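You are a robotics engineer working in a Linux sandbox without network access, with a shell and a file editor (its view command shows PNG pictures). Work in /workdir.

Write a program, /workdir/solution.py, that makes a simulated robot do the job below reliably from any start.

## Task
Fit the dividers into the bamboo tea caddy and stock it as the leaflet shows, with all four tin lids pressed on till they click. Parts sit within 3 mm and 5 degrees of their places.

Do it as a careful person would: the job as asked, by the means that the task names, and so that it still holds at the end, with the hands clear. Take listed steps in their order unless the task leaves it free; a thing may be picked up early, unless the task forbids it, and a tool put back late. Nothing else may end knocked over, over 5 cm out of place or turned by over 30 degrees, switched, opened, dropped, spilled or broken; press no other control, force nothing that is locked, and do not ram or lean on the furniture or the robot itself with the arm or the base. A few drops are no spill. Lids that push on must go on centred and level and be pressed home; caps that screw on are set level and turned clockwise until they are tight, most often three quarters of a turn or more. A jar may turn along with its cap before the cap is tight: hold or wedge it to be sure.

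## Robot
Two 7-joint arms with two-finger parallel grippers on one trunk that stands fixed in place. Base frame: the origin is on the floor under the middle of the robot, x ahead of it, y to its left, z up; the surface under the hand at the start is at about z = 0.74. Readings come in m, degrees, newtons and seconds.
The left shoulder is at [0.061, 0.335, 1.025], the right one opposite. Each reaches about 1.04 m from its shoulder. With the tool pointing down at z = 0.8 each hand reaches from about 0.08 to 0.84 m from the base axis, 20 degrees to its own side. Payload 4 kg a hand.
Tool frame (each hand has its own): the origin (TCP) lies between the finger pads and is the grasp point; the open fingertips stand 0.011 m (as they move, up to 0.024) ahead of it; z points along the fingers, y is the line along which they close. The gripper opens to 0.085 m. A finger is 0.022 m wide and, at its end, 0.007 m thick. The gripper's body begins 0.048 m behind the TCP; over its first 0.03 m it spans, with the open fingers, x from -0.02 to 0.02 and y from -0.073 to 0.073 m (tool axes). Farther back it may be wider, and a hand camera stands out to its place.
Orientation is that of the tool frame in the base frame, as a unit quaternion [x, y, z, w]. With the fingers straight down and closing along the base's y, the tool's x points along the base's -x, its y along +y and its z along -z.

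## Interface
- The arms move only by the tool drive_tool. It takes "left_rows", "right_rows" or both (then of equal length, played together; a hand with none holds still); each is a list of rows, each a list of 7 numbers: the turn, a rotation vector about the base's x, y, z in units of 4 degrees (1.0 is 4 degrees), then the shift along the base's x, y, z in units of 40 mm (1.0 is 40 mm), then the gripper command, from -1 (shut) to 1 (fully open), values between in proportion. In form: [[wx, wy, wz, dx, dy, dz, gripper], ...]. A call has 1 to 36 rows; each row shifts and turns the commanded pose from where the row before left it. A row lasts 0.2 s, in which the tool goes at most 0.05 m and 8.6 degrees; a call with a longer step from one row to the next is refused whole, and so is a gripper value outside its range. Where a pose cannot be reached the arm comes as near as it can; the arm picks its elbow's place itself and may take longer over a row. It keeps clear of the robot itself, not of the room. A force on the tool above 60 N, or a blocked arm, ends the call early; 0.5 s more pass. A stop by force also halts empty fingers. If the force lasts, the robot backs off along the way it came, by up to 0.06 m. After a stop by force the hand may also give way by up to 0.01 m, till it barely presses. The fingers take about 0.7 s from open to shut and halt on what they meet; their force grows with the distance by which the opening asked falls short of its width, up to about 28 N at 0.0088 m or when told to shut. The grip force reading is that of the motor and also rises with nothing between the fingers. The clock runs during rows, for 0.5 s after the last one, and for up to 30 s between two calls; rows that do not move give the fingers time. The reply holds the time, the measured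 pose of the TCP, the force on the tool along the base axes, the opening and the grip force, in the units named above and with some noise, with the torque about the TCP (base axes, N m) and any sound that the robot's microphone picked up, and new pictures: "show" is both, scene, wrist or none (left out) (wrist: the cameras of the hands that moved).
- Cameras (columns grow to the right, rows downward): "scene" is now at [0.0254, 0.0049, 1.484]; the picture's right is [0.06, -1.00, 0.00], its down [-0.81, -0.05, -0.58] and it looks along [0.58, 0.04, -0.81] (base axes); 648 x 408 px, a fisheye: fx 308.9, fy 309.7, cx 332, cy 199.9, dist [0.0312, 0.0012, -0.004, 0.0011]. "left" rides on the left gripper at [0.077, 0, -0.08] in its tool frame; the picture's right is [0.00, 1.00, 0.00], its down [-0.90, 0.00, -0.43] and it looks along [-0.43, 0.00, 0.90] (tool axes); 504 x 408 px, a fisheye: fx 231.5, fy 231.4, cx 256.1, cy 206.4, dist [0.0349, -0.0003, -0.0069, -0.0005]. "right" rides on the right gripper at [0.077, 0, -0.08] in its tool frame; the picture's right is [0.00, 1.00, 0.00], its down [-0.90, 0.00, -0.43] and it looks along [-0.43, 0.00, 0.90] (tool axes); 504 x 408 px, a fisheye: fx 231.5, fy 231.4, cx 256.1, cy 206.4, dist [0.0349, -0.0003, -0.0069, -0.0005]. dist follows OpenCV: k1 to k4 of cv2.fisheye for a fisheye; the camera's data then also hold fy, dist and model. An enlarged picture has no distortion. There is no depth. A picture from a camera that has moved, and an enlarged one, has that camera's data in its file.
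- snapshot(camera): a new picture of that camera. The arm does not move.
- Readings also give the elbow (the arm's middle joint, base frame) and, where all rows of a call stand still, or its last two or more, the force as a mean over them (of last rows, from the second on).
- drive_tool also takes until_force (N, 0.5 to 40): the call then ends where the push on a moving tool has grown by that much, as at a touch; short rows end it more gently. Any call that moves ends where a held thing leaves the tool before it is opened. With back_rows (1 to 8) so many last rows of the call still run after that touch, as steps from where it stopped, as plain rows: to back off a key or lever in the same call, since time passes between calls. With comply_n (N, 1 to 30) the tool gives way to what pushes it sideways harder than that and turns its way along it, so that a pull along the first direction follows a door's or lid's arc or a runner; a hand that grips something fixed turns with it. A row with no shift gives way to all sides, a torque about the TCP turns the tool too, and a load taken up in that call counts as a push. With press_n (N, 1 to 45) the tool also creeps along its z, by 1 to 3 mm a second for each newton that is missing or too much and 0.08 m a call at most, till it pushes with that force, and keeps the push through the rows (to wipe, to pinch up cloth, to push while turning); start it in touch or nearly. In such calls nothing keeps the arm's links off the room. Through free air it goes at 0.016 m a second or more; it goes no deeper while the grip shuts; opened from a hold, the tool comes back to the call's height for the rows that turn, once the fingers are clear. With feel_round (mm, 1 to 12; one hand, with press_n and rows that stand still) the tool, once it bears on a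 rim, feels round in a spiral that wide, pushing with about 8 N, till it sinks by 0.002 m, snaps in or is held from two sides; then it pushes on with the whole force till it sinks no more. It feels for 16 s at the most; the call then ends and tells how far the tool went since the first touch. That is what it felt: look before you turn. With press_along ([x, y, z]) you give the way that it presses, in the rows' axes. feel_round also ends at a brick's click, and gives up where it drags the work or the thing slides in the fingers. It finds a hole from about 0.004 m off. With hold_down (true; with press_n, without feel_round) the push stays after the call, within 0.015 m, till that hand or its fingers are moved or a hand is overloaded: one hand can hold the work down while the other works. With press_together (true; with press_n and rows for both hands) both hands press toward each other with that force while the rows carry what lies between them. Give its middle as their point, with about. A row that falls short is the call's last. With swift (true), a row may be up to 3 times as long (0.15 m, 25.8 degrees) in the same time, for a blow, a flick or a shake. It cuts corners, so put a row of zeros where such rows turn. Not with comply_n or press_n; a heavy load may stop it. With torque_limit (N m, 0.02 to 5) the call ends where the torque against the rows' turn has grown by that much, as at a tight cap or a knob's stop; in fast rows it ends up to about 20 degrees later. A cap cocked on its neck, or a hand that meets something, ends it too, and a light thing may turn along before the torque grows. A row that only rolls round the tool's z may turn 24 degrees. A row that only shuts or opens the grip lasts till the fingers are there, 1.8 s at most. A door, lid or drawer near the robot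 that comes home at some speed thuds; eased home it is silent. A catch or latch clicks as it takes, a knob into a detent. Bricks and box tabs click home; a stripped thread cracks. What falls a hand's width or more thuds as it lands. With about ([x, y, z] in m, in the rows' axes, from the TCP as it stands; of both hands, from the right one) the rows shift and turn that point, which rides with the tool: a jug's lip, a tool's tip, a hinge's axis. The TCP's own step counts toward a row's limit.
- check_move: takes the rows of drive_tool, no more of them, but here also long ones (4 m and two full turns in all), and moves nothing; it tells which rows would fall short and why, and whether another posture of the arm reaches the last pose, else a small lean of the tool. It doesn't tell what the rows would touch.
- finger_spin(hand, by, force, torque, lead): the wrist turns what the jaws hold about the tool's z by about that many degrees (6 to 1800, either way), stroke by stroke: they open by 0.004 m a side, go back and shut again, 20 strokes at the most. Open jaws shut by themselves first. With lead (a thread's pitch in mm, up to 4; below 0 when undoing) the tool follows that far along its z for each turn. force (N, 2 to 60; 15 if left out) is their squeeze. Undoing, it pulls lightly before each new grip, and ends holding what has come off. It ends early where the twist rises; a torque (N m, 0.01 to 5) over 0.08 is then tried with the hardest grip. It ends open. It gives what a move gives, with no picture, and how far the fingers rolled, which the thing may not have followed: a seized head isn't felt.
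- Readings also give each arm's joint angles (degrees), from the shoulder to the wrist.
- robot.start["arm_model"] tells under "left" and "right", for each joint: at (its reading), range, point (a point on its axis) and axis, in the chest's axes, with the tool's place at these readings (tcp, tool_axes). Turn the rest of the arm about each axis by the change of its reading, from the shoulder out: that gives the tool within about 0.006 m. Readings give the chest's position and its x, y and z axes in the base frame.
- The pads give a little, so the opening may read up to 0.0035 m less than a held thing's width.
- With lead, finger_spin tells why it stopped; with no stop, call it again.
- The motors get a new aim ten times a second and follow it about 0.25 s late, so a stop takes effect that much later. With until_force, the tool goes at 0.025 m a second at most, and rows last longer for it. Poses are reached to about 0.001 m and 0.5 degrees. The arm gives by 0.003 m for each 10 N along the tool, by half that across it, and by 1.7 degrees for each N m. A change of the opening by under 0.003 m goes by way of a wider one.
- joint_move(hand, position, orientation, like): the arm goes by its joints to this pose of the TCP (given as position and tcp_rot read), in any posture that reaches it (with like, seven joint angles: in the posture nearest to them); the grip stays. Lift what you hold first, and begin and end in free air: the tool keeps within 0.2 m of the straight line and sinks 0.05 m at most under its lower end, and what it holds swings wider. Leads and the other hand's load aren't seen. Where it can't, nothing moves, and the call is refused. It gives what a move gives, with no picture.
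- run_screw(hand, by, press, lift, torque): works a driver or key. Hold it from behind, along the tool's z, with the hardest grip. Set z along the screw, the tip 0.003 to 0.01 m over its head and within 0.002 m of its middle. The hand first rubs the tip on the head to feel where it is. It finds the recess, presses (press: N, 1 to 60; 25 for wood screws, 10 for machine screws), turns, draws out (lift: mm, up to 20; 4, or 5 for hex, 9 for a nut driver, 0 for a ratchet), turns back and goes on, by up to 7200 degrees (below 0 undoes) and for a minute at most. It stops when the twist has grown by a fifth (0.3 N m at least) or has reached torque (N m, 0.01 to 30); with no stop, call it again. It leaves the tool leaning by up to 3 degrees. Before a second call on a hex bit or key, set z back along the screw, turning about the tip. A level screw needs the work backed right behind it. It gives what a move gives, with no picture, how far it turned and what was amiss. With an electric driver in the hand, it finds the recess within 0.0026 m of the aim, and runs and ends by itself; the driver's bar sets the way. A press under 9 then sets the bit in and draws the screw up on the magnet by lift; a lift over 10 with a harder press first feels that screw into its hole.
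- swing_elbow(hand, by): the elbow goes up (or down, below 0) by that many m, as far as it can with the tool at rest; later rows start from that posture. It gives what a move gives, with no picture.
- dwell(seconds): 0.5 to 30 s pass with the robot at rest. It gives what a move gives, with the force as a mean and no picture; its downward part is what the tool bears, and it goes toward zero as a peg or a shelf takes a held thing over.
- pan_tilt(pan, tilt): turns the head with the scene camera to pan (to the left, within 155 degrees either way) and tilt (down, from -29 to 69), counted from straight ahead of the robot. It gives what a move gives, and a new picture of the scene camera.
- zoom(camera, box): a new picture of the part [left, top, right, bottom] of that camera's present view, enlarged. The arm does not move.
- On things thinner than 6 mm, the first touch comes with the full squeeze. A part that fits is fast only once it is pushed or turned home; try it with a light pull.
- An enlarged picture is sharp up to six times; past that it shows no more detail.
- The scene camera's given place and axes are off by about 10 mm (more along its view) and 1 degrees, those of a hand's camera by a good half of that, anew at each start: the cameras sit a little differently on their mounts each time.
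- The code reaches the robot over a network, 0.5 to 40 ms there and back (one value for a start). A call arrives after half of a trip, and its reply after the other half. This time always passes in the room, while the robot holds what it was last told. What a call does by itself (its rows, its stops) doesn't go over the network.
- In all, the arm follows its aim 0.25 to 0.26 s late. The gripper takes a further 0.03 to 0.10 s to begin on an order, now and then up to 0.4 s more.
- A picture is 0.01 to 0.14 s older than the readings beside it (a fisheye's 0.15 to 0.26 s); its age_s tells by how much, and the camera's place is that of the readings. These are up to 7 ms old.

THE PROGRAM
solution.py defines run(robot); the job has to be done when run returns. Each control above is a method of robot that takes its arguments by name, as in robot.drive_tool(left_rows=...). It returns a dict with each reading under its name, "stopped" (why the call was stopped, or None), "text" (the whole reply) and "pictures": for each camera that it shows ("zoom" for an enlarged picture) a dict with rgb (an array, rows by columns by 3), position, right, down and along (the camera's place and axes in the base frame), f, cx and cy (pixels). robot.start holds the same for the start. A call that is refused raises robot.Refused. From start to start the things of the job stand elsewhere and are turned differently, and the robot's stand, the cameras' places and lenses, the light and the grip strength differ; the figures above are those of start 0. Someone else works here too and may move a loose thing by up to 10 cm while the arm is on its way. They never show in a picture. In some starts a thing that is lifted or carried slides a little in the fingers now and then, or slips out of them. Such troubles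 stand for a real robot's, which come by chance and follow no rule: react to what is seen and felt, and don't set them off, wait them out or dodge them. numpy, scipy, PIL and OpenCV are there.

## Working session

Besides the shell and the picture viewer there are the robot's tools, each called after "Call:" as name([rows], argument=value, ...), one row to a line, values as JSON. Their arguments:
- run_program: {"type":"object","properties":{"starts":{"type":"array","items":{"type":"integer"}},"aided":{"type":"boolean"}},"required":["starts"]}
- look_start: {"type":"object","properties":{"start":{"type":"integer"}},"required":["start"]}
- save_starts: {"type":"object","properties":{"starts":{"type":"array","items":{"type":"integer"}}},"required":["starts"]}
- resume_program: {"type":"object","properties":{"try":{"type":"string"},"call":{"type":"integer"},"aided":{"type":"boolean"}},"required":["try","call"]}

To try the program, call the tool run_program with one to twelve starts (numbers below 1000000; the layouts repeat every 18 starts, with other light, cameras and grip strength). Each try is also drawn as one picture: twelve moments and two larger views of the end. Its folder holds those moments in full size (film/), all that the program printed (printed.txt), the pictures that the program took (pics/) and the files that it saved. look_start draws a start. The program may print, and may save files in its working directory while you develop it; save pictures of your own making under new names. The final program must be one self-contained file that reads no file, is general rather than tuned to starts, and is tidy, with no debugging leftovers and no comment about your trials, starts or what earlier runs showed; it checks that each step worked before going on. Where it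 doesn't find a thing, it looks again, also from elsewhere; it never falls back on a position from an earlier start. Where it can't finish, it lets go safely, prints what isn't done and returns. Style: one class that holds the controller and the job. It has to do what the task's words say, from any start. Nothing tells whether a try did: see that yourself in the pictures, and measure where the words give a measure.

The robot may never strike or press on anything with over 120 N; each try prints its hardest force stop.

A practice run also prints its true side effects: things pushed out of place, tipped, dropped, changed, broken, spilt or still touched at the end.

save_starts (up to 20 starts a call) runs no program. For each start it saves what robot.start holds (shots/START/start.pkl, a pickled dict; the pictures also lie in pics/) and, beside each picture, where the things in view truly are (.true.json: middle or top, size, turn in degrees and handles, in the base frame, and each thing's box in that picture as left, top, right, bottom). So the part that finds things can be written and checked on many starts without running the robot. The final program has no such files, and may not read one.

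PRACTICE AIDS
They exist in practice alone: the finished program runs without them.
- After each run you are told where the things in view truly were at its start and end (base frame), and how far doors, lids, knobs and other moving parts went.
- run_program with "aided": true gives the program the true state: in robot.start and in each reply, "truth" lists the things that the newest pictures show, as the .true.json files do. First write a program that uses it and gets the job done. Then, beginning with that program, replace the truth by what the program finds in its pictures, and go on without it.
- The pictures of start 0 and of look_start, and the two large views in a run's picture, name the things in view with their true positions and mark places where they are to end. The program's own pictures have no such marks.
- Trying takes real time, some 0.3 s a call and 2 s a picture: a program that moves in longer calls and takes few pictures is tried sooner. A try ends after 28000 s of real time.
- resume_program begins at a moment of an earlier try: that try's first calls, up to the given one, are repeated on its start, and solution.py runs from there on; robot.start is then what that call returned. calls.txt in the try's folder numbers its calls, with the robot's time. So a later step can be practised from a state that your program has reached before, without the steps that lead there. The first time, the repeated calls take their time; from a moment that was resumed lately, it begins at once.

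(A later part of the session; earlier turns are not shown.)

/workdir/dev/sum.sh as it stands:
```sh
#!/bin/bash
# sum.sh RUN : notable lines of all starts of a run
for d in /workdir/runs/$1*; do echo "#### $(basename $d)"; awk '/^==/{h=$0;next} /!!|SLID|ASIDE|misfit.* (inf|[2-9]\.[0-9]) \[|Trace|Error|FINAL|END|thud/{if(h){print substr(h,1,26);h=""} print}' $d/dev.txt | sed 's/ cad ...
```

Call:
run_program(starts=[0,2,17,1,13,6], aided=true)

```text
start 0: the program ran to its end; ended at 341 s after 151 calls; force stops 0; side effects: none; picture: runs/016_start0/film.png
truly, at the start (base frame, m): bamboo tea caddy middle [0.618, 0.154, 0.762], turned -91.0 degrees; long divider middle [0.585, 0.583, 0.766], turned -2.0 degrees; short divider middle [0.584, 0.545, 0.766], turned -92.0 degrees; short divider middle [0.583, 0.507, 0.766], turned -92.0 degrees; short divider middle [0.582, 0.469, 0.766], turned -92.0 degrees; black coffee tin middle [0.479, -0.345, 0.771], turned -95.0 degrees; blue sugar tin middle [0.674, -0.366, 0.771], turned 121.0 degrees; orange cocoa tin middle [0.557, -0.135, 0.775], turned 39.0 degrees; pink whitener tin middle [0.432, 0.024, 0.771], turned -126.0 degrees; red tea packet middle [0.81, -0.117, 0.797], turned 1.0 degrees; green tea packet middle [0.68, -0.257, 0.801], turned -90.0 degrees; yellow tea packet middle [0.552, 0.683, 0.797], turned -14.0 degrees; purple tea packet middle [0.652, -0.177, 0.801], turned -85.0 degrees; stirrer pot middle [0.694, 0.512, 0.793], turned -76.0 degrees; tin lid middle [0.797, -0.276, 0.752], turned -25.0 degrees; tin lid middle [0.563, -0.37, 0.752], turned -179.0 degrees
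truly, at the end (base frame, m): bamboo tea caddy middle [0.619, 0.154, 0.762], turned -92.0 degrees; long divider middle [0.62, 0.183, 0.77], turned -92.0 degrees; short divider middle [0.62, 0.183, 0.77], turned -92.0 degrees; short divider middle [0.622, 0.252, 0.77], turned -91.0 degrees; short divider middle [0.582, 0.469, 0.766], turned -92.0 degrees; black coffee tin middle [0.479, -0.345, 0.771], turned -95.0 degrees; blue sugar tin middle [0.674, -0.366, 0.771], turned 121.0 degrees; orange cocoa tin middle [0.557, -0.135, 0.775], turned 39.0 degrees; pink whitener tin middle [0.432, 0.024, 0.771], turned -126.0 degrees; red tea packet middle [0.81, -0.117, 0.797], turned 1.0 degrees; green tea packet middle [0.68, -0.257, 0.801], turned -90.0 degrees; yellow tea packet middle [0.465, 0.233, 0.797], turned -91.0 degrees; purple tea packet middle [0.652, -0.177, 0.801], turned -85.0 degrees; stirrer pot middle [0.694, 0.511, 0.793], turned -76.0 degrees; tin lid middle [0.797, -0.276, 0.752], turned -25.0 degrees; tin lid middle [0.563, -0.37, 0.752], turned -179.0 degrees
Trying again: something has been moved.
Trying again: the yellow packet slipped out of the fingers.
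Trying again: something has been moved.
Trying again: something has been moved.
Trying again: something has been moved.
Stopped: there is no way to bring the short divider. Not done: short divider, black tin, blue tin, orange tin, pink tin, lid, lid, lid, lid, red packet, green packet, yellow packet, purple packet, stirrer pot, the last check

start 2: the program ran to its end; ended at 631 s after 296 calls; force stops 0; side effects: none; picture: runs/016_start2/film.png
truly, at the start (base frame, m): bamboo tea caddy middle [0.698, 0.031, 0.762], turned -86.0 degrees; long divider middle [0.631, 0.472, 0.766], turned -1.0 degrees; short divider middle [0.63, 0.434, 0.766], turned -91.0 degrees; short divider middle [0.63, 0.396, 0.766], turned -91.0 degrees; short divider middle [0.63, 0.358, 0.766], turned -91.0 degrees; black coffee tin middle [0.681, -0.396, 0.775], turned -90.0 degrees; blue sugar tin middle [0.605, -0.485, 0.771], turned -152.0 degrees; orange cocoa tin middle [0.848, -0.253, 0.771], turned -82.0 degrees; pink whitener tin middle [0.496, -0.282, 0.775], turned 117.0 degrees; red tea packet middle [0.509, -0.085, 0.797], turned -108.0 degrees; green tea packet middle [0.778, -0.491, 0.797], turned 73.0 degrees; yellow tea packet middle [0.619, 0.301, 0.801], turned 148.0 degrees; purple tea packet middle [0.723, -0.219, 0.801], turned -90.0 degrees; stirrer pot middle [0.56, 0.156, 0.789], turned 14.0 degrees; tin lid middle [0.474, 0.002, 0.752], turned -108.0 degrees; tin lid middle [0.478, 0.108, 0.752], turned 12.0 degrees
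truly, at the end (base frame, m): bamboo tea caddy middle [0.699, 0.031, 0.762], turned -86.0 degrees; long divider middle [0.698, 0.06, 0.77], turned -86.0 degrees; short divider middle [0.693, 0.129, 0.77], turned -86.0 degrees; short divider middle [0.697, 0.059, 0.77], turned -86.0 degrees; short divider middle [0.703, -0.009, 0.77], turned -86.0 degrees; black coffee tin middle [0.656, 0.16, 0.779], turned -56.0 degrees; blue sugar tin middle [0.661, 0.092, 0.779], turned -86.0 degrees; orange cocoa tin middle [0.665, 0.023, 0.779], turned -18.0 degrees; pink whitener tin middle [0.494, -0.22, 0.773], turned -179.0 degrees; red tea packet middle [0.509, -0.085, 0.797], turned -108.0 degrees; green tea packet middle [0.778, -0.491, 0.797], turned 73.0 degrees; yellow tea packet middle [0.468, 0.198, 0.797], turned -176.0 degrees; purple tea packet middle [0.723, -0.219, 0.801], turned -90.0 degrees; stirrer pot middle [0.56, 0.156, 0.789], turned 14.0 degrees; tin lid middle [0.474, 0.002, 0.752], turned -108.0 degrees; tin lid middle [0.478, 0.108, 0.752], turned 12.0 degrees
Trying again: the blue tin is no longer under the hand.
Trying again: something has been moved.
Trying again: the pink tin slipped out of the fingers.
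Stopped: the pink tin is not to be seen standing anywhere. Not done: pink tin, lid, lid, lid, lid, red packet, green packet, yellow packet, purple packet, stirrer pot, the last check

start 17: the program ran to its end; ended at 1122 s after 529 calls; force stops 0; side effects: none; picture: runs/016_start17/film.png
truly, at the start (base frame, m): bamboo tea caddy middle [0.699, 0.062, 0.762], turned -88.0 degrees; long divider middle [0.649, 0.518, 0.766], turned 4.0 degrees; short divider middle [0.652, 0.48, 0.766], turned -86.0 degrees; short divider middle [0.655, 0.442, 0.766], turned -86.0 degrees; short divider middle [0.658, 0.404, 0.766], turned -86.0 degrees; black coffee tin middle [0.605, -0.483, 0.771], turned -164.0 degrees; blue sugar tin middle [0.956, -0.231, 0.771], turned -154.0 degrees; orange cocoa tin middle [0.553, -0.04, 0.771], turned -132.0 degrees; pink whitener tin middle [0.552, -0.278, 0.775], turned 10.0 degrees; red tea packet middle [0.777, -0.435, 0.797], turned -62.0 degrees; green tea packet middle [0.663, -0.323, 0.801], turned 28.0 degrees; yellow tea packet middle [0.698, 0.34, 0.801], turned 121.0 degrees; purple tea packet middle [0.777, -0.246, 0.801], turned 81.0 degrees; stirrer pot middle [0.824, 0.017, 0.789], turned -97.0 degrees; tin lid middle [0.551, -0.202, 0.755], turned -90.0 degrees; tin lid middle [0.693, -0.457, 0.752], turned 90.0 degrees
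truly, at the end (base frame, m): bamboo tea caddy middle [0.7, 0.062, 0.762], turned -88.0 degrees; long divider middle [0.699, 0.091, 0.77], turned -88.0 degrees; short divider middle [0.697, 0.159, 0.77], turned -88.0 degrees; short divider middle [0.7, 0.091, 0.77], turned -88.0 degrees; short divider middle [0.702, 0.022, 0.77], turned -88.0 degrees; black coffee tin middle [0.662, 0.192, 0.779], turned -118.0 degrees; blue sugar tin middle [0.663, 0.123, 0.779], turned -78.0 degrees; orange cocoa tin middle [0.666, 0.055, 0.779], turned -174.0 degrees; pink whitener tin middle [0.668, -0.015, 0.779], turned 72.0 degrees; red tea packet middle [0.731, 0.195, 0.805], turned -88.0 degrees; green tea packet middle [0.733, 0.126, 0.805], turned 2.0 degrees; yellow tea packet middle [0.735, 0.058, 0.805], turned 2.0 degrees; purple tea packet middle [0.737, -0.011, 0.805], turned -178.0 degrees; stirrer pot middle [0.705, -0.083, 0.797], turned -64.0 degrees; tin lid middle [0.666, 0.055, 0.816], turned -75.0 degrees; tin lid middle [0.668, -0.015, 0.816], turned 153.0 degrees
Trying again: the left hand fell short.
Trying again: the left hand fell short.
Trying again: the left hand fell short.
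Trying again: the left hand fell short.
Stopped: 4 tries failed. Not done: the last check

start 1: the program ran to its end; ended at 1084 s after 537 calls; force stops 0; side effects: none; picture: runs/016_start1/film.png
truly, at the start (base frame, m): bamboo tea caddy middle [0.677, 0.02, 0.762], turned -96.0 degrees; long divider middle [0.597, 0.448, 0.766], turned 1.0 degrees; short divider middle [0.598, 0.41, 0.766], turned -89.0 degrees; short divider middle [0.599, 0.372, 0.766], turned -89.0 degrees; short divider middle [0.6, 0.334, 0.766], turned -89.0 degrees; black coffee tin middle [0.593, -0.298, 0.775], turned 158.0 degrees; blue sugar tin middle [0.688, -0.318, 0.775], turned -165.0 degrees; orange cocoa tin middle [0.491, -0.392, 0.775], turned -79.0 degrees; pink whitener tin middle [0.727, -0.527, 0.771], turned 160.0 degrees; red tea packet middle [0.518, 0.009, 0.797], turned 0.0 degrees; green tea packet middle [0.87, -0.429, 0.797], turned -79.0 degrees; yellow tea packet middle [0.686, 0.277, 0.801], turned -130.0 degrees; purple tea packet middle [0.72, -0.23, 0.801], turned -90.0 degrees; stirrer pot middle [0.812, 0.316, 0.789], turned -87.0 degrees; tin lid middle [0.499, -0.544, 0.752], turned 18.0 degrees; tin lid middle [0.484, -0.279, 0.756], turned 103.0 degrees
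truly, at the end (base frame, m): bamboo tea caddy middle [0.678, 0.019, 0.762], turned -96.0 degrees; long divider middle [0.682, 0.047, 0.77], turned -96.0 degrees; short divider middle [0.69, 0.116, 0.77], turned -96.0 degrees; short divider middle [0.682, 0.047, 0.77], turned -96.0 degrees; short divider middle [0.675, -0.022, 0.77], turned -96.0 degrees; black coffee tin middle [0.658, 0.153, 0.779], turned -148.0 degrees; blue sugar tin middle [0.65, 0.085, 0.779], turned -97.0 degrees; orange cocoa tin middle [0.644, 0.017, 0.779], turned 4.0 degrees; pink whitener tin middle [0.636, -0.051, 0.779], turned -147.0 degrees; red tea packet middle [0.728, 0.145, 0.805], turned -6.0 degrees; green tea packet middle [0.72, 0.078, 0.805], turned -6.0 degrees; yellow tea packet middle [0.713, 0.01, 0.805], turned 174.0 degrees; purple tea packet middle [0.705, -0.059, 0.805], turned -7.0 degrees; stirrer pot middle [0.662, -0.126, 0.797], turned -63.0 degrees; tin lid middle [0.644, 0.017, 0.816], turned 72.0 degrees; tin lid middle [0.636, -0.051, 0.816], turned 126.0 degrees
Trying again: the blue tin is no longer under the hand.
Trying again: something has been moved.
Trying again: the lid slipped out of the fingers.
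Trying again: the lid slipped out of the fingers.

start 13: the program ran to its end; ended at 1007 s after 505 calls; force stops 0; side effects: none; picture: runs/016_start13/film.png
truly, at the start (base frame, m): bamboo tea caddy middle [0.568, 0.004, 0.762], turned -92.0 degrees; long divider middle [0.553, 0.463, 0.766], turned 0.0 degrees; short divider middle [0.553, 0.425, 0.766], turned -90.0 degrees; short divider middle [0.553, 0.387, 0.766], turned -90.0 degrees; short divider middle [0.553, 0.349, 0.766], turned -90.0 degrees; black coffee tin middle [0.523, -0.365, 0.775], turned -139.0 degrees; blue sugar tin middle [0.386, -0.031, 0.771], turned 69.0 degrees; orange cocoa tin middle [0.529, -0.27, 0.775], turned 21.0 degrees; pink whitener tin middle [0.721, -0.517, 0.771], turned 147.0 degrees; red tea packet middle [0.63, -0.32, 0.801], turned -90.0 degrees; green tea packet middle [0.863, -0.274, 0.797], turned 21.0 degrees; yellow tea packet middle [0.671, 0.282, 0.801], turned -90.0 degrees; purple tea packet middle [0.43, -0.315, 0.801], turned 91.0 degrees; stirrer pot middle [0.412, 0.186, 0.789], turned -93.0 degrees; tin lid middle [0.5, -0.531, 0.752], turned 31.0 degrees; tin lid middle [0.408, -0.237, 0.755], turned -90.0 degrees
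truly, at the end (base frame, m): bamboo tea caddy middle [0.568, 0.003, 0.762], turned -92.0 degrees; long divider middle [0.569, 0.032, 0.77], turned -92.0 degrees; short divider middle [0.571, 0.101, 0.77], turned -91.0 degrees; short divider middle [0.568, -0.037, 0.77], turned -92.0 degrees; short divider middle [0.569, 0.032, 0.77], turned -91.0 degrees; black coffee tin middle [0.538, 0.136, 0.779], turned -66.0 degrees; blue sugar tin middle [0.535, 0.068, 0.779], turned 97.0 degrees; orange cocoa tin middle [0.534, -0.001, 0.779], turned 94.0 degrees; pink whitener tin middle [0.533, -0.071, 0.779], turned -138.0 degrees; red tea packet middle [0.606, 0.134, 0.805], turned -91.0 degrees; green tea packet middle [0.605, 0.065, 0.805], turned 89.0 degrees; yellow tea packet middle [0.603, -0.004, 0.805], turned 179.0 degrees; purple tea packet middle [0.601, -0.072, 0.805], turned 178.0 degrees; stirrer pot middle [0.564, -0.142, 0.797], turned -79.0 degrees; tin lid middle [0.534, -0.001, 0.816], turned 89.0 degrees; tin lid middle [0.533, -0.071, 0.816], turned -71.0 degrees
Trying again: the lid is no longer under the hand.
Trying again: something has been moved.

start 6: the program ran to its end; ended at 1089 s after 529 calls; force stops 0; side effects: none; picture: runs/016_start6/film.png
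truly, at the start (base frame, m): bamboo tea caddy middle [0.501, 0.108, 0.762], turned 123.0 degrees; long divider middle [0.525, 0.538, 0.766], turned 0.0 degrees; short divider middle [0.525, 0.5, 0.766], turned -90.0 degrees; short divider middle [0.525, 0.462, 0.766], turned -90.0 degrees; short divider middle [0.525, 0.424, 0.766], turned -90.0 degrees; black coffee tin middle [0.572, -0.416, 0.771], turned -101.0 degrees; blue sugar tin middle [0.536, -0.176, 0.775], turned -82.0 degrees; orange cocoa tin middle [0.506, -0.285, 0.775], turned 164.0 degrees; pink whitener tin middle [0.408, -0.303, 0.775], turned -90.0 degrees; red tea packet middle [0.637, -0.177, 0.801], turned -107.0 degrees; green tea packet middle [0.719, -0.426, 0.797], turned -89.0 degrees; yellow tea packet middle [0.641, 0.435, 0.801], turned -180.0 degrees; purple tea packet middle [0.804, -0.321, 0.797], turned 149.0 degrees; stirrer pot middle [0.507, 0.35, 0.793], turned -124.0 degrees; tin lid middle [0.408, -0.22, 0.755], turned -90.0 degrees; tin lid middle [0.408, -0.137, 0.755], turned -90.0 degrees
truly, at the end (base frame, m): bamboo tea caddy middle [0.502, 0.108, 0.762], turned 123.0 degrees; long divider middle [0.518, 0.084, 0.77], turned -57.0 degrees; short divider middle [0.555, 0.026, 0.77], turned -57.0 degrees; short divider middle [0.518, 0.085, 0.77], turned -57.0 degrees; short divider middle [0.481, 0.143, 0.77], turned -57.0 degrees; black coffee tin middle [0.603, 0.016, 0.779], turned -53.0 degrees; blue sugar tin middle [0.565, 0.073, 0.779], turned 6.0 degrees; pink whitener tin middle [0.491, 0.19, 0.779], turned 17.0 degrees; red tea packet middle [0.545, -0.02, 0.805], turned -57.0 degrees; green tea packet middle [0.508, 0.036, 0.805], turned 33.0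 degrees; yellow tea packet middle [0.471, 0.094, 0.805], turned 123.0 degrees; purple tea packet middle [0.434, 0.153, 0.805], turned -58.0 degrees; stirrer pot middle [0.425, 0.231, 0.797], turned 179.0 degrees; tin lid middle [0.565, 0.073, 0.816], turned -60.0 degrees; tin lid middle [0.603, 0.016, 0.816], turned -88.0 degrees; tin lid middle [0.491, 0.19, 0.816], turned -90.0 degrees
Trying again: the black tin is no longer under the hand.
Trying again: something has been moved.
Trying again: the left hand fell short.
Trying again: the left hand fell short.
Stopped: 4 tries failed. Not done: the last check
```

```bash
cd /workdir; dev/sum.sh 016 175 22
```

```text
#### 016_start0
== long divider #46 t=109.
  pick yellow packet left cost 0.0 room 0.02 from [ 0.549  0.682  0.849 76.991  0.   ] (0.0) to [ 0.464  0.232  0.846 -1.388  0.   ] (0.0) ASIDE
  !! Trying again: something has been moved.
  pick yellow packet left cost 0.1 room 0.02 from [ 0.549  0.682  0.849 76.991  0.   ] (0.0) to [ 0.464  0.232  0.846 -1.388  0.   ] (0.0) ASIDE
     #62 t=168.7 drive_tool {} ([0.4639, 0.2331, 0.9006], [-0.1, -0.1, -0.5], 0.0493) stopped in row 11 (left hand): the held thing left the tool {'heard': 'thud'}
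  !! Trying again: the yellow packet slipped out of the fingers.
  !! Trying again: something has been moved.
    held [1.9 -0.9 -2.2 | 0.3 -0.1 0.7] TRUE-err [-0.8 -0.3  0.4] yaw -0.2 tilt 0 SLID
== short divider #93 t=220
  !! Trying again: something has been moved.
== short divider #149 t=32
  !! Stopped: there is no way to bring the short divider. Not done: short divider, black tin, blue tin, orange tin, pink tin, lid, lid, lid, lid, red packet, green packet, yel
END t=340.7 real 537 cpu 87
#### 016_start1
== blue tin #175 t=382.2 r
  !! Trying again: the blue tin is no longer under the hand.
  !! Trying again: something has been moved.
== lid #266 t=545.1 real 7
     #276 t=568.1 drive_tool {} ([0.4892, 0.1496, 0.9199], [0.6, 0.3, 0.2], 0.0079)  {'heard': 'thud'}
  !! Trying again: the lid slipped out of the fingers.
== lid #301 t=606.2 real 7
     #311 t=630.1 drive_tool {} ([0.6695, 0.2457, 0.9195], [-1.0, -4.3, 0.3], 0.008) stopped in row 12 (left hand): the held thing left the tool {'heard': 'thud'}
  !! Trying again: the lid slipped out of the fingers.
== lid #369 t=734.9 real 9
    held [0.3 0.1 -0.1 | -0.0 2.8 -0.1] TRUE-err [-1.1 -0.2 -0.8] yaw 0.0 tilt 1 SLID
== review #524 t=1045.5 re
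  FINAL bla[0.8 0.6] blu[ 0.3 -0.2] ora[-0.5  0.9] pin[-1.  0.] red[1.5 2.1] gre[-0.1  1.1] yel[-0.7  1.2] pur[-0.2  0.5] sti[ 0.4 -0.8]
END t=1084.1 real 1221 cpu 99
#### 016_start13
== black tin #149 t=332.2 
    held [-1.0 0.3 0.6 | 0.0 4.5 0.1] TRUE-err [0.4 0.2 0.2] yaw 0.0 tilt 0 SLID
    held [-1.1 0.3 3.3 | 0.0 7.9 0.0] TRUE-err [0.7 2.4 2.8] yaw 0.0 tilt 5 SLID
  misfit black tin 2.5 [1.7 -1.8 0.0 | 164.6 0.0 0.0] TRUE-err [-0.5 -0.  -0.4] yaw 0.0 tilt 0
== lid #247 t=514.6 real 7
    held [1.4 -0.5 3.3 | -0.0 1.3 -0.1] TRUE-err [128.4 370.2 144.3] yaw 0.0 tilt 0 SLID
== lid #326 t=661.8 real 8
  !! Trying again: the lid is no longer under the hand.
  !! Trying again: something has been moved.
    held [0.4 -0.1 3.0 | 0.0 -1.5 0.0] TRUE-err [-0.4  0.3 -2. ] yaw 0.0 tilt 0 SLID
== green packet #395 t=791
    held [1.5 0.0 -15.5 | 0.5 -0.2 -0.1] TRUE-err [-0.4  0.  -0.1] yaw -0.6 tilt 1 SLID
    held [1.3 0.1 -16.4 | 0.8 -0.3 -0.3] TRUE-err [-0.2 -0.6 -1.6] yaw 0.1 tilt 0 SLID
== review #493 t=977.2 rea
  FINAL bla[ 0.1 -0.1] blu[-0.8 -0.7] ora[-0.8  0.7] pin[0.2 2.1] red[-0.2 -1.1] gre[-0.3  0.3] yel[-0.2  0.7] pur[-1.2  1.1] sti[-0.4  1.1]
END t=1007.4 real 1129 cpu 98
#### 016_start17
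== lid #245 t=523.3 real 6
    held [0.1 -0.6 -0.0 | -0.0 3.2 -0.0] TRUE-err [110.2 393.5  77.8] yaw 0.0 tilt 0 SLID
== yellow packet #406 t=84
  pick stirrer pot left cost 2.3 room 0.02 from [  0.818   0.019   0.807 -15.     30.   ] (0.0) to [  0.549  -0.038   0.806 -15.     30.   ] (0.0) ASIDE
== review #497 t=1034.9 re
  !! Trying again: the left hand fell short.
== review #506 t=1058.4 re
  !! Trying again: the left hand fell short.
== review #513 t=1072.6 re
  !! Trying again: the left hand fell short.
== review #520 t=1087.0 re
  !! Trying again: the left hand fell short.
  !! Stopped: 4 tries failed. Not done: the last check
END t=1121.5 real 1194 cpu 98
#### 016_start2
== short divider #122 t=28
  pick yellow packet left cost 0.0 room 0.02 from [  0.618   0.301   0.85  -31.323   0.   ] (0.0) to [0.468 0.196 0.846 4.231 0.   ] (0.0) ASIDE
== blue tin #192 t=417.4 r
  !! Trying again: the blue tin is no longer under the hand.
  !! Trying again: something has been moved.
== pink tin #246 t=516.9 r
  !! Trying again: the pink tin slipped out of the fingers.
  !! Stopped: the pink tin is not to be seen standing anywhere. Not done: pink tin, lid, lid, lid, lid, red packet, green packet, yellow packet, purple packet, stirrer pot, th
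END t=630.8 real 788 cpu 94
#### 016_start6
== short divider #72 t=186
    held [1.8 -0.0 -1.3 | -0.2 -3.5 0.2] TRUE-err [-0.7  0.1 -0.6] yaw -0.6 tilt 3 SLID
    held [1.8 -0.4 -1.0 | -0.2 -3.5 0.5] TRUE-err [ 0.  -0.9  0.3] yaw -0.7 tilt 0 SLID
  misfit short divider 2.0 [-1.9 -0.4 0.0 | 180.0 0.0 0.0] TRUE-err [ 2.5  1.4 -0.7] yaw -0.2 tilt 0
== black tin #150 t=339.5 
  !! Trying again: the black tin is no longer under the hand.
  !! Trying again: something has been moved.
== lid #260 t=549.4 real 6
    held [-0.1 -1.2 0.2 | -0.0 2.6 -0.1] TRUE-err [-0.2 -1.1 -1.2] yaw 0.0 tilt 1 SLID
== lid #322 t=663.2 real 8
    held [1.3 -0.0 3.3 | -0.0 -2.5 0.0] TRUE-err [-36.3  58.1  82.4] yaw 0.0 tilt 0 SLID
== lid #348 t=713.0 real 8
    held [1.1 -0.3 1.7 | -0.0 -2.7 0.0] TRUE-err [-73.3 116.8  19.8] yaw 0.0 tilt 0 SLID
== review #502 t=1015.0 re
  misfit stirrer pot 2.5 [2.3 -0.9 0.0 | -179.9 0.0 0.0] TRUE-err [-1.4  2.  -0.6] yaw 0.0 tilt 0
  FINAL bla[-0.2 -0.1] blu[-0.7  0.7] ora[-0.  -0.4] pin[-0.2 -0.9] red[ 1.2 -0.8] gre[-0.7 -0.3] yel[-0.9 -0.9] pur[-0.2 -2. ] sti[-0.4 -2.4]
== review #513 t=1038.6 re
  misfit stirrer pot 2.7 [2.4 -1.1 0.0 | -179.9 0.0 0.0] TRUE-err [-1.3  2.3 -0.8] yaw 0.0 tilt 0
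  FINAL bla[-0.2 -0.1] blu[-0.7  0.7] ora[-0.  -0.4] pin[-0.2 -0.9] red[ 1.2 -0.8] gre[-0.7 -0.3] yel[-0.9 -0.9] pur[-0.2 -2. ] sti[-0.4 -2.4]
== review #524 t=1062.4 re
  !! Trying again: the left hand fell short.
== review #526 t=1070.0 re
```

```bash
cd /workdir && wc -l main.py && sed -n 1,420p main.py
```

```text
1174 main.py
"""Fits the dividers into the bamboo tea caddy and stocks it as the leaflet shows.

Lengths are in metres and angles in degrees. A thing's frame lies in the middle of its
underside. A hand's frame lies at the TCP, with x toward its camera and z toward the wrist.
A station is a pose of the hand, written as [x, y, z, heading, lean].
"""
from functools import lru_cache
from types import SimpleNamespace as NS

import cv2
import numpy as np
from scipy.ndimage import gaussian_filter1d
from scipy.optimize import least_squares
from scipy.spatial.transform import Rotation

EX, EY, UP = np.eye(3)


# ---------------------------------------------------------------- frames

def frame(position=(0, 0, 0), yaw=0., pitch=0.):
    cy, sy, cp, sp = np.cos(np.radians(yaw)), np.sin(np.radians(yaw)), np.cos(np.radians(pitch)), np.sin(np.radians(pitch))
    x, y, z = position
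    return np.array([[cy * cp, -sy, cy * sp, x], [sy * cp, cy, sy * sp, y], [-sp, 0, cp, z], [0, 0, 0, 1]])


def nudge(step):
    """The frame for a small step: three shifts in millimetres, then a rotation vector."""
    F = frame(np.asarray(step[:3]) / 1000)
    F[:3, :3] = Rotation.from_rotvec(step[3:], degrees=True).as_matrix()
    return F


def inverse(F):
    return np.linalg.inv(F)


def apply(F, points):
    return np.asarray(points) @ F[:3, :3].T + F[:3, 3]


def yaw_of(F):
    return np.degrees(np.arctan2(F[1, 0], F[0, 0]))


def tilt_of(F):
    return np.degrees(np.arccos(min(F[2, 2], 1)))


def wrap(angle, period=360):
    return (angle + period / 2) % period - period / 2


def hand_frame(station):
    return frame(station[:3], station[3], -station[4])


# ---------------------------------------------------------------- shapes
# A wire is an array of edge points, each with its place, its direction and two face normals.
# A point shows as an edge where exactly one of its two faces is turned toward the camera.

def edges(points, along, face=UP, other=-UP):
    return np.stack(np.broadcast_arrays(points, along, face, other), 1).astype(float)


def line(a, b, face=UP, other=-UP, step=.003):
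    a, b = np.array(a, float), np.array(b, float)
    length = np.linalg.norm(b - a)
    n = max(1, round(length / step))
    return edges(a + np.outer((np.arange(n) + .5) / n, b - a), (b - a) / length, face, other)


def rectangle(hx, hy, z, foot=False, step=.003):
    corners = np.array([[hx, -hy, z], [hx, hy, z], [-hx, hy, z], [-hx, -hy, z]])
    return np.vstack([line(a, b, *((out, 0 * UP) if foot else (UP, -UP)), step)
                      for a, b, out in zip(corners, np.roll(corners, -1, 0), (EX, EY, -EX, -EY))])


def circle(r, z, foot=False, x=0., n=60):
    angle = np.arange(n) * 2 * np.pi / n
    out = np.c_[np.cos(angle), np.sin(angle), np.zeros(n)]
    return edges(out * r + [x, 0, z], np.cross(UP, out), *((out, 0 * UP) if foot else (UP, -UP)))


def patch(inner, outer, z):
    return np.vstack([circle(r, z, n=16) for r in np.linspace(inner, outer, 3)])


def posts(hx, hy, top, step):
    return np.vstack([line([a * hx, b * hy, 0], [a * hx, b * hy, top], a * EX, b * EY, step) for a in (1, -1) for b in (1, -1)])


def flanks(r, bottom, top, step=.005):
    out = circle(1, 0, n=72)[:, 0]
    return np.vstack([line(r * (a + b) / 2 + bottom * UP, r * (a + b) / 2 + top * UP, a, b, step)
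                      for a, b in zip(out, np.roll(out, 1, 0))])


def placed(wire, F):
    return np.concatenate([apply(F, wire[:, :1]), wire[:, 1:] @ F[:3, :3].T], 1)


def block(x, y, z, radius=0.):
    """A solid from its three spans; the radius rounds its upright edges."""
    lo, hi = np.sort([x, y, z]).T
    return NS(middle=(lo + hi) / 2, half=(hi - lo) / 2, radius=radius)


def drum(r, bottom, top, x=0.):
    return block((x - r, x + r), (-r, r), (bottom, top), r)


def skin(solid, step):
    """Points all over the surface of a solid."""
    axes = [np.linspace(-h, h, int(np.ceil(2 * h / step)) + 1) for h in solid.half]
    points = np.stack(np.meshgrid(*axes), -1).reshape(-1, 3)
    points = points[np.isclose(abs(points), solid.half).any(1)]
    if solid.radius:
        points[:, :2] *= solid.radius / np.maximum(np.linalg.norm(points[:, :2], axis=1, keepdims=True), solid.radius)
    return points + solid.middle


def distance(points, F, solid):
    """How far each point lies outside a solid of a thing at F."""
    q = abs(apply(inverse(F), points) - solid.middle) - solid.half + [solid.radius, solid.radius, 0]
    side = np.hypot(*np.maximum(q[:, :2], 0).T) + np.minimum(q[:, :2].max(1), 0) - solid.radius
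    return np.hypot(np.maximum(side, 0), np.maximum(q[:, 2], 0)) + np.minimum(np.maximum(side, q[:, 2]), 0)


# ---------------------------------------------------------------- the robot

SHOULDER = {'left': np.array([.06, .33, 1.025]), 'right': np.array([.06, -.33, 1.025])}
OTHER, SIDE = {'left': 'right', 'right': 'left'}, {'left': 1, 'right': -1}
UPPER_ARM, FOREARM, HAND = .4208, .3143, .3095
REACH = .722                 # shoulder to wrist, a little short of the straight arm
OPEN = .085
TOOL = np.diag([1., -1., -1., 1.])
HAND_BODY = [block((-.02, .02), (-.073, .073), (.05, .095)), drum(.0375, .09, .13), drum(.048, .13, .31),
             block((-.056, -.03), (-.018, .018), (.078, .125)), block((.03, .098), (-.018, .018), (.076, .12)),
             block((0, .08), (-.045, .045), (.13, .17))]


def fingertip(gap):
    """How far the fingertips stand ahead of the TCP."""
    return np.sqrt(.0575 ** 2 - (gap / 2 - .0057) ** 2) - .033


def fingers(gap):
    tip, inner = -fingertip(gap), gap / 2
    return [block((-x, x), (side * y0, side * y1), (z0, z1)) for side in (1, -1) for x, y0, y1, z0, z1 in (
        (.011, inner, inner + .008, tip, tip + .04), (.011, inner, inner + .014, tip + .006, tip + .045),
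        (.018, inner, inner + .033, tip + .042, tip + .065), (.02, 0, inner + .033, .049, .09))]


@lru_cache
def hand_skin(*gaps):
    return np.vstack([skin(s, .008) for gap in gaps for s in fingers(gap)] + [skin(s, .016) for s in HAND_BODY])


def wrist_of(station):
    return apply(hand_frame(station), HAND * UP)


def bearing(hand, point):
    x, y, _ = point - SHOULDER[hand]
    return np.degrees(np.arctan2(y, x))


def station_of(hand, F):
    ahead = bearing(hand, apply(F, HAND * UP))
    heading = np.degrees(np.arctan2(-F[0, 1], F[1, 1]))
    return np.array([*F[:3, 3], ahead + wrap(heading - ahead), np.degrees(np.arcsin(F[2, 0]))])


def within_reach(hand, station):
    """The station, drawn in level toward the shoulder as far as the arm needs."""
    arm = wrist_of(station) - SHOULDER[hand]
    excess = 1 - np.sqrt(REACH ** 2 - arm[2] ** 2) / np.hypot(*arm[:2])
    return station - np.r_[arm[:2] * max(excess, 0), 0, 0, 0]


def strain(hand, station):
    """How near a station is to the limits of the arm; infinite beyond them."""
    wrist = wrist_of(station)
    arm = wrist - SHOULDER[hand]
    length, twist = np.linalg.norm(arm), abs(station[3] - bearing(hand, wrist))
    if not .28 < length < REACH + 1e-6 or twist > 150 or wrist[0] < .22:
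        return np.inf
    slope = np.arcsin(arm[2] / length) - np.arccos((FOREARM ** 2 + length ** 2 - UPPER_ARM ** 2) / (2 * FOREARM * length))
    forearm = np.r_[np.cos(slope) * arm[:2] / np.hypot(*arm[:2]), np.sin(slope)]
    bend = np.degrees(np.arccos(-forearm @ hand_frame(station)[:3, 2]))
    return np.inf if bend > 110 else (twist / 150) ** 4 + max(length - .69, 0) / .04 + max(20 - bend, 0) / 10


def column(hand, station, top):
    """The way up from a station to a height: straight while the arm reaches, then drawn in."""
    heights = np.linspace(station[2], max(top, station[2]), int(max(top - station[2], 0) / .012) + 2)
    return [within_reach(hand, np.r_[station[:2], z, station[3:]]) for z in heights]


def blend(a, b, t, pull=0.):
    """A station between two others. The wrist goes straight, or in a bow pulled toward the robot."""
    station = a + t * (b - a)
    station[:2] += (wrist_of(a) + t * (wrist_of(b) - wrist_of(a)) - wrist_of(station))[:2]
    station[0] -= pull * np.sin(np.pi * t)
    return station


def paced(way, step, eased=False):
    """Stations along a way, one for each row, at most a step apart."""
    way = np.array(way)
    moves = np.diff(way, axis=0)
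    rows = np.maximum(np.linalg.norm(moves[:, :3], axis=1) / step, np.linalg.norm(moves[:, 3:], axis=1) / 8)
    done = np.r_[0, np.cumsum(rows + 1e-9)]
    count = int(done[-1] * 1.34) + 2 if eased else int(done[-1]) + 1
    t = np.arange(1, count + 1) / count
    if eased:
        t = np.where(t < .25, 8 / 3 * t ** 2, np.where(t > .75, 1 - 8 / 3 * (1 - t) ** 2, 4 / 3 * t - 1 / 6))
    return list(np.stack([np.interp(t * done[-1], done, values) for values in way.T], 1))


# ---------------------------------------------------------------- the things
# A colour is (hue, hue tolerance, least and most saturation, least and most brightness).
# A cue is (wire, colour, sign): a level wire that lies on an edge (no colour), on that colour, or off it.

TABLE = .74
RIM, FLOOR, PITCH, RING, LID_SEAT = .044, .008, .069, .174, .0565
BROWN, WALNUT, POWDER = (23, 12, .25, .7, .2, .68), (20, 14, .28, 1, 0, .62), (15, 14, .2, .65, .1, .5)
WHITE, STEEL, STICKS = (0, 180, 0, .18, .72, 1), (0, 180, 0, .16, .3, 1), (40, 8, .27, .7, .1, .9)


def cue(wire, colour=None, sign=1):
    return NS(wire=wire, colour=colour, sign=sign)


def tin(body, powder):
    rim = np.vstack([circle(.0285, .062), circle(.0255, .062)])
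    return NS(family='tin', turn=0, height=.062, width=.057, depth=.015, squeeze=.01, offsets=[0], solids=[drum(.0285, 0, .062)],
              cues=[cue(rim), cue(circle(.027, .062), body), cue(patch(.004, .014, .052), powder)],
              wire=np.vstack([rim, circle(.0285, 0, True), flanks(.0285, 0, .062)]))


def packet(colour):
    half, height = .0274, .115
    top = rectangle(half, half, height)
    return NS(family='packet', turn=90, height=height, width=.056, depth=.028, squeeze=.007, offsets=[0],
              solids=[block((-.028, .028), (-.028, .028), (0, height))], cues=[cue(top), cue(patch(.008, .024, height), colour)],
              wire=np.vstack([top, rectangle(half, half, 0, True), posts(half, half, height, .005)]))


def divider(half, offsets, slots):
    top = rectangle(half, .0025, .044)
    cues = [cue(top), cue(line([-half, 0, .044], [half, 0, .044]), BROWN), cue(line([-half, 0, .02], [half, 0, .02]), WALNUT)]
    for side in (1, -1):
        cues += [cue(line([side * (half + a), 0, .044], [side * (half + a + .012), 0, .044]), WALNUT, sign) for a, sign in ((-.014, 1), (.004, -1))]
    ends = [line([x, -.0012, .044], [x, .0012, .044], step=.0004) for x in (half, -half, *slots)]
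    return NS(family='divider', turn=180, height=.044, width=.005, depth=.022, squeeze=.01, offsets=offsets, cues=cues,
              solids=[block((-half, half), (-.0025, .0025), (0, .044))],
              wire=np.vstack([top, rectangle(half, .0025, 0, True), posts(half, .0025, .044, .0015), *ends]))


def lid(family='lid', z=0.):
    top = circle(.0285, z + .0075)
    return NS(family=family, turn=0, height=z + .023, width=.018, depth=.0125, squeeze=.01, offsets=[0],
              solids=[drum(.0285, 0, z + .0075), drum(.009, z + .0075, z + .023)],
              cues=[cue(top), cue(circle(.009, z + .02)), cue(patch(.002, .006, z + .02), BROWN), cue(patch(.018, .025, z + .0075), STEEL)],
              wire=np.vstack([top, flanks(.009, z + .01, z + .021, .002)]))


def pot():
    return NS(family='pot', turn=0, height=.098, width=.04, depth=.056, squeeze=.01, offsets=[0],
              solids=[drum(.02, 0, .06), drum(.013, .06, .098)],
              cues=[cue(circle(.0115, .097)), cue(circle(.0195, .06)), cue(patch(.003, .011, .097), STICKS), cue(patch(.002, .009, .08), STICKS),
                    cue(circle(.0165, .06), (0, 180, 0, 1, 0, .45))],
              wire=np.vstack([circle(.019, .06), circle(.0115, .097, n=30), circle(.0197, 0, True), flanks(.0197, 0, .06)]))


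def caddy():
    rim = np.vstack([rectangle(.1455, .0765, RIM, step=.004), rectangle(.1355, .0665, RIM, step=.004)])
    walls = [block((s * .1355, s * .1455), (-.0765, .0765), (0, RIM)) for s in (1, -1)]
    walls += [block((-.1455, .1455), (s * .0665, s * .0765), (0, RIM)) for s in (1, -1)]
    bamboo = np.vstack([rectangle(.14, .071, RIM), rectangle(.1, .03, RIM)])
    return NS(family='caddy', turn=180, wire=rim, cues=[cue(rim), cue(bamboo, (33, 8, .4, .8, .4, 1))],
              ring=np.vstack([circle(.021, .023, x=RING), circle(.0257, .026, x=RING)]),
              solids=[*walls, block((-.1355, .1355), (-.0665, .0665), (0, FLOOR)), drum(.026, 0, .026, RING)])


def leaflet():
    def across(t):
        return line([.147 * t, -.2125, .005 + .265 * t], [.147 * t, .2125, .005 + .265 * t], step=.006)
    sides = [line([0, y, .005], [.147, y, .27], step=.006) for y in (-.2125, .2125)]
    return NS(family='leaflet', turn=360, wire=np.vstack([across(0), across(1), *sides]),
              cues=[cue(across(0)), cue(across(1))] + [cue(across(t), WHITE) for t in (.3, .6, .95)],
              solids=[block((.147 * k / 8, .16), (-.215, .215), (.27 * k / 8, .27 * (k + 1) / 8)) for k in range(8)])


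KINDS = {
    'caddy': caddy(), 'leaflet': leaflet(),
    'red packet': packet((0, 10, .55, 1, .4, 1)), 'green packet': packet((128, 22, .45, 1, .25, 1)),
    'yellow packet': packet((52, 12, .55, 1, .6, 1)), 'purple packet': packet((275, 22, .4, 1, .3, 1)),
    'black tin': tin((0, 180, 0, .4, 0, .3), POWDER), 'blue tin': tin((218, 16, .22, 1, .2, 1), (0, 180, 0, .2, .65, 1)),
    'orange tin': tin((21, 8, .5, 1, .4, 1), POWDER), 'pink tin': tin((-8, 18, .17, .6, .5, 1), (45, 40, 0, .33, .65, 1)),
    'lid': lid(), 'shut tin': lid('tin', LID_SEAT), 'stirrer pot': pot(),
    'long divider': divider(.139, [0], [x + d for x in (-PITCH, PITCH) for d in (-.004, .004)]),
    'short divider': divider(.07, [.024, -.024], []),
}

# The leaflet's steps in their order: the part, what takes it, and where. The caddy's x points at its ring.
CELLS = PITCH * np.array([-1.5, -.5, .5, 1.5])
TINS = [f'{colour} tin' for colour in ('black', 'blue', 'orange', 'pink')]
PACKETS = [f'{colour} packet' for colour in ('red', 'green', 'yellow', 'purple')]
STEPS = [('long divider', 'caddy', frame([0, 0, FLOOR])),
         *[('short divider', 'caddy', frame([x, 0, FLOOR], 90)) for x in (-PITCH, 0, PITCH)],
         *[(name, 'caddy', frame([x, -PITCH / 2, FLOOR])) for name, x in zip(TINS, CELLS)],
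         *[('lid', name, frame([0, 0, LID_SEAT])) for name in TINS],
         *[(name, 'caddy', frame([x, PITCH / 2, FLOOR])) for name, x in zip(PACKETS, CELLS)],
         ('stirrer pot', 'caddy', frame([RING, 0, FLOOR]))]


def new_thing(name, F=None):
    """F is where it stands. Once it is in the caddy, place is where it sits there and goal where it belongs."""
    return NS(name=name, kind=KINDS[name], F=F, place=None, goal=None)


# ---------------------------------------------------------------- pictures

def project(view, points, camera=None):
    F = view.F if camera is None else camera
    v = (points - F[:3, 3]) @ F[:3, :3]
    if view.dist is None:
        return v[..., :2] / np.maximum(v[..., 2:], 1e-3) * view.f + view.c
    r = np.hypot(v[..., 0], v[..., 1]) + 1e-12
    angle = np.arctan2(r, v[..., 2])
    bent = angle * np.polyval([*view.dist[::-1], 1], np.minimum(angle ** 2, 2))
    return v[..., :2] * (bent / r)[..., None] * view.f + view.c


def sample(image, pixels):
    grid = pixels.reshape(len(pixels), -1, 2).astype(np.float32)
    return cv2.remap(image, grid, None, cv2.INTER_LINEAR, borderMode=cv2.BORDER_REPLICATE).reshape(*pixels.shape[:-1], -1)


def visible(view, points, solids, margin):
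    """Which points lie in the picture, hidden neither by the fingers nor by the solids."""
    pixels = project(view, points)
    seen = (pixels > 5).all(1) & (pixels < np.array(view.rgb.shape[1::-1]) - 6).all(1)
    if view.dist is not None:
        seen &= np.hypot(*(pixels - view.c).T) < 1.06 * view.f[0]
    for F, solid, grow in [(*s, 0) for s in view.fingers] + [(*s, margin) for s in solids]:
        into = inverse(F)
        eye = apply(into, view.F[:3, 3])
        ray = apply(into, points[seen]) - eye + 1e-9
        a, b = ((solid.middle + s * (solid.half + grow) - eye) / ray for s in (1, -1))
        enter, leave = np.minimum(a, b).max(1), np.maximum(a, b).min(1)
        seen[seen] = (enter > leave) | (enter > 1) | (leave < 0)
    return seen


def trace(view, wire, F, spread, solids, margin):
    """Where a wire's edges should show in a view, and how each of the six small steps shifts them."""
    points, along, face, other = placed(wire, F).swapaxes(0, 1)
    eye = view.F[:3, 3] - points
    keep = ((face * eye).sum(1) > 0) != ((other * eye).sum(1) > 0)
    keep[keep] = visible(view, points[keep], solids, margin)
    if keep.sum() < 8:
        return None
    local, pixels = wire[keep, 0], project(view, points[keep])
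    tangent = project(view, points[keep] + along[keep] * 1e-4) - pixels
    tangent /= np.linalg.norm(tangent, axis=1, keepdims=True) + 1e-12
    normal = tangent[:, ::-1] * [1, -1]
    shifts = [((project(view, apply(F @ nudge(step), local)) - pixels) * normal).sum(1) * 100 for step in np.diag(spread) / 100]
    return NS(view=view, local=local, pixels=pixels, tangent=tangent, normal=normal, shifts=np.stack(shifts, 1))


def contrast(track, reach):
    """The strength of an edge across each traced point, at every half pixel out to the reach."""
    across = np.arange(-2 * reach - 2, 2 * reach + 3)[:, None, None] / 2
    beside = np.array([[-1.5], [0], [1.5]])
    pixels = track.pixels[:, None, None] + across * track.normal[:, None, None] + beside * track.tangent[:, None, None]
    colours = sample(track.view.rgb, pixels).mean(2)
    return np.linalg.norm(colours[:, 4:] - colours[:, :-4], axis=2)


def nearest_edges(strength, guess):
    """For each point, the offset in pixels of the edge nearest to the guess, and its weight."""
    offsets = (np.arange(strength.shape[1]) - strength.shape[1] // 2) / 2
    inner = strength[:, 1:-1]
    peak = (inner >= strength[:, 2:]) & (inner > strength[:, :-2])
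    i = (peak * inner * np.exp(-((offsets[1:-1] - guess[:, None]) / 2.1) ** 2)).argmax(1)
    k = np.arange(len(strength))
    a, b, c = strength[k, i], strength[k, i + 1], strength[k, i + 2]
    found = offsets[i + 1] + np.clip((a - c) / np.minimum(a - 2 * b + c, -1e-6) / 4, -.5, .5)
    return found, peak[k, i] * b ** 2 / (b ** 2 + 150) / (1 + ((found - guess) / .6) ** 2)


def best_step(strength, shifts, reach):
    """A coarse-to-fine random search for the step that lays most points on edges."""
    random = np.random.default_rng(0)
    every = len(strength) // 400 + 1
    gain, shifts = strength[::every] / (strength[::every] + 20), shifts[::every]
    pool = np.zeros((1, 6))
    for scale, count in ((1.2, 4000), (.5, 2000), (.25, 1500), (.12, 1000), (.06, 600), (.03, 600)):
        blurred = gaussian_filter1d(gain, np.clip(scale * reach / 4, .5, 4), axis=1)
        pool = np.vstack([pool, random.choice(pool, count) + scale * random.normal(size=(count, 6)) * shifts.any(0)])
        index = np.clip(2 * (pool @ shifts.T + reach) + .5, 0, 4 * reach).astype(int)
        score = blurred[np.arange(len(gain)), index].mean(1) - .002 * (pool ** 2).sum(1)
        pool = pool[np.argsort(-score)[:25]]
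    return pool[0]


def fit(wire, F, views, spread, solids=(), margin=.002):
    """Lays a wire on the edges in the views. The spread is how far off F may be, as a step of nudge."""
    spread, total = np.array(spread, float), np.zeros(6)
    for stage in range(3):
        tracks = [t for t in (trace(v, wire, F, spread, list(solids), margin) for v in views) if t]
        if not tracks:
            return NS(F=F, quality=0., count=0, tracks=[])
        shifts = np.vstack([t.shifts for t in tracks])
        reach = 5 if stage else int(np.clip(3 * np.linalg.norm(shifts, axis=1).max(), 5, 70))
        strength = np.vstack([contrast(t, reach) for t in tracks])
```

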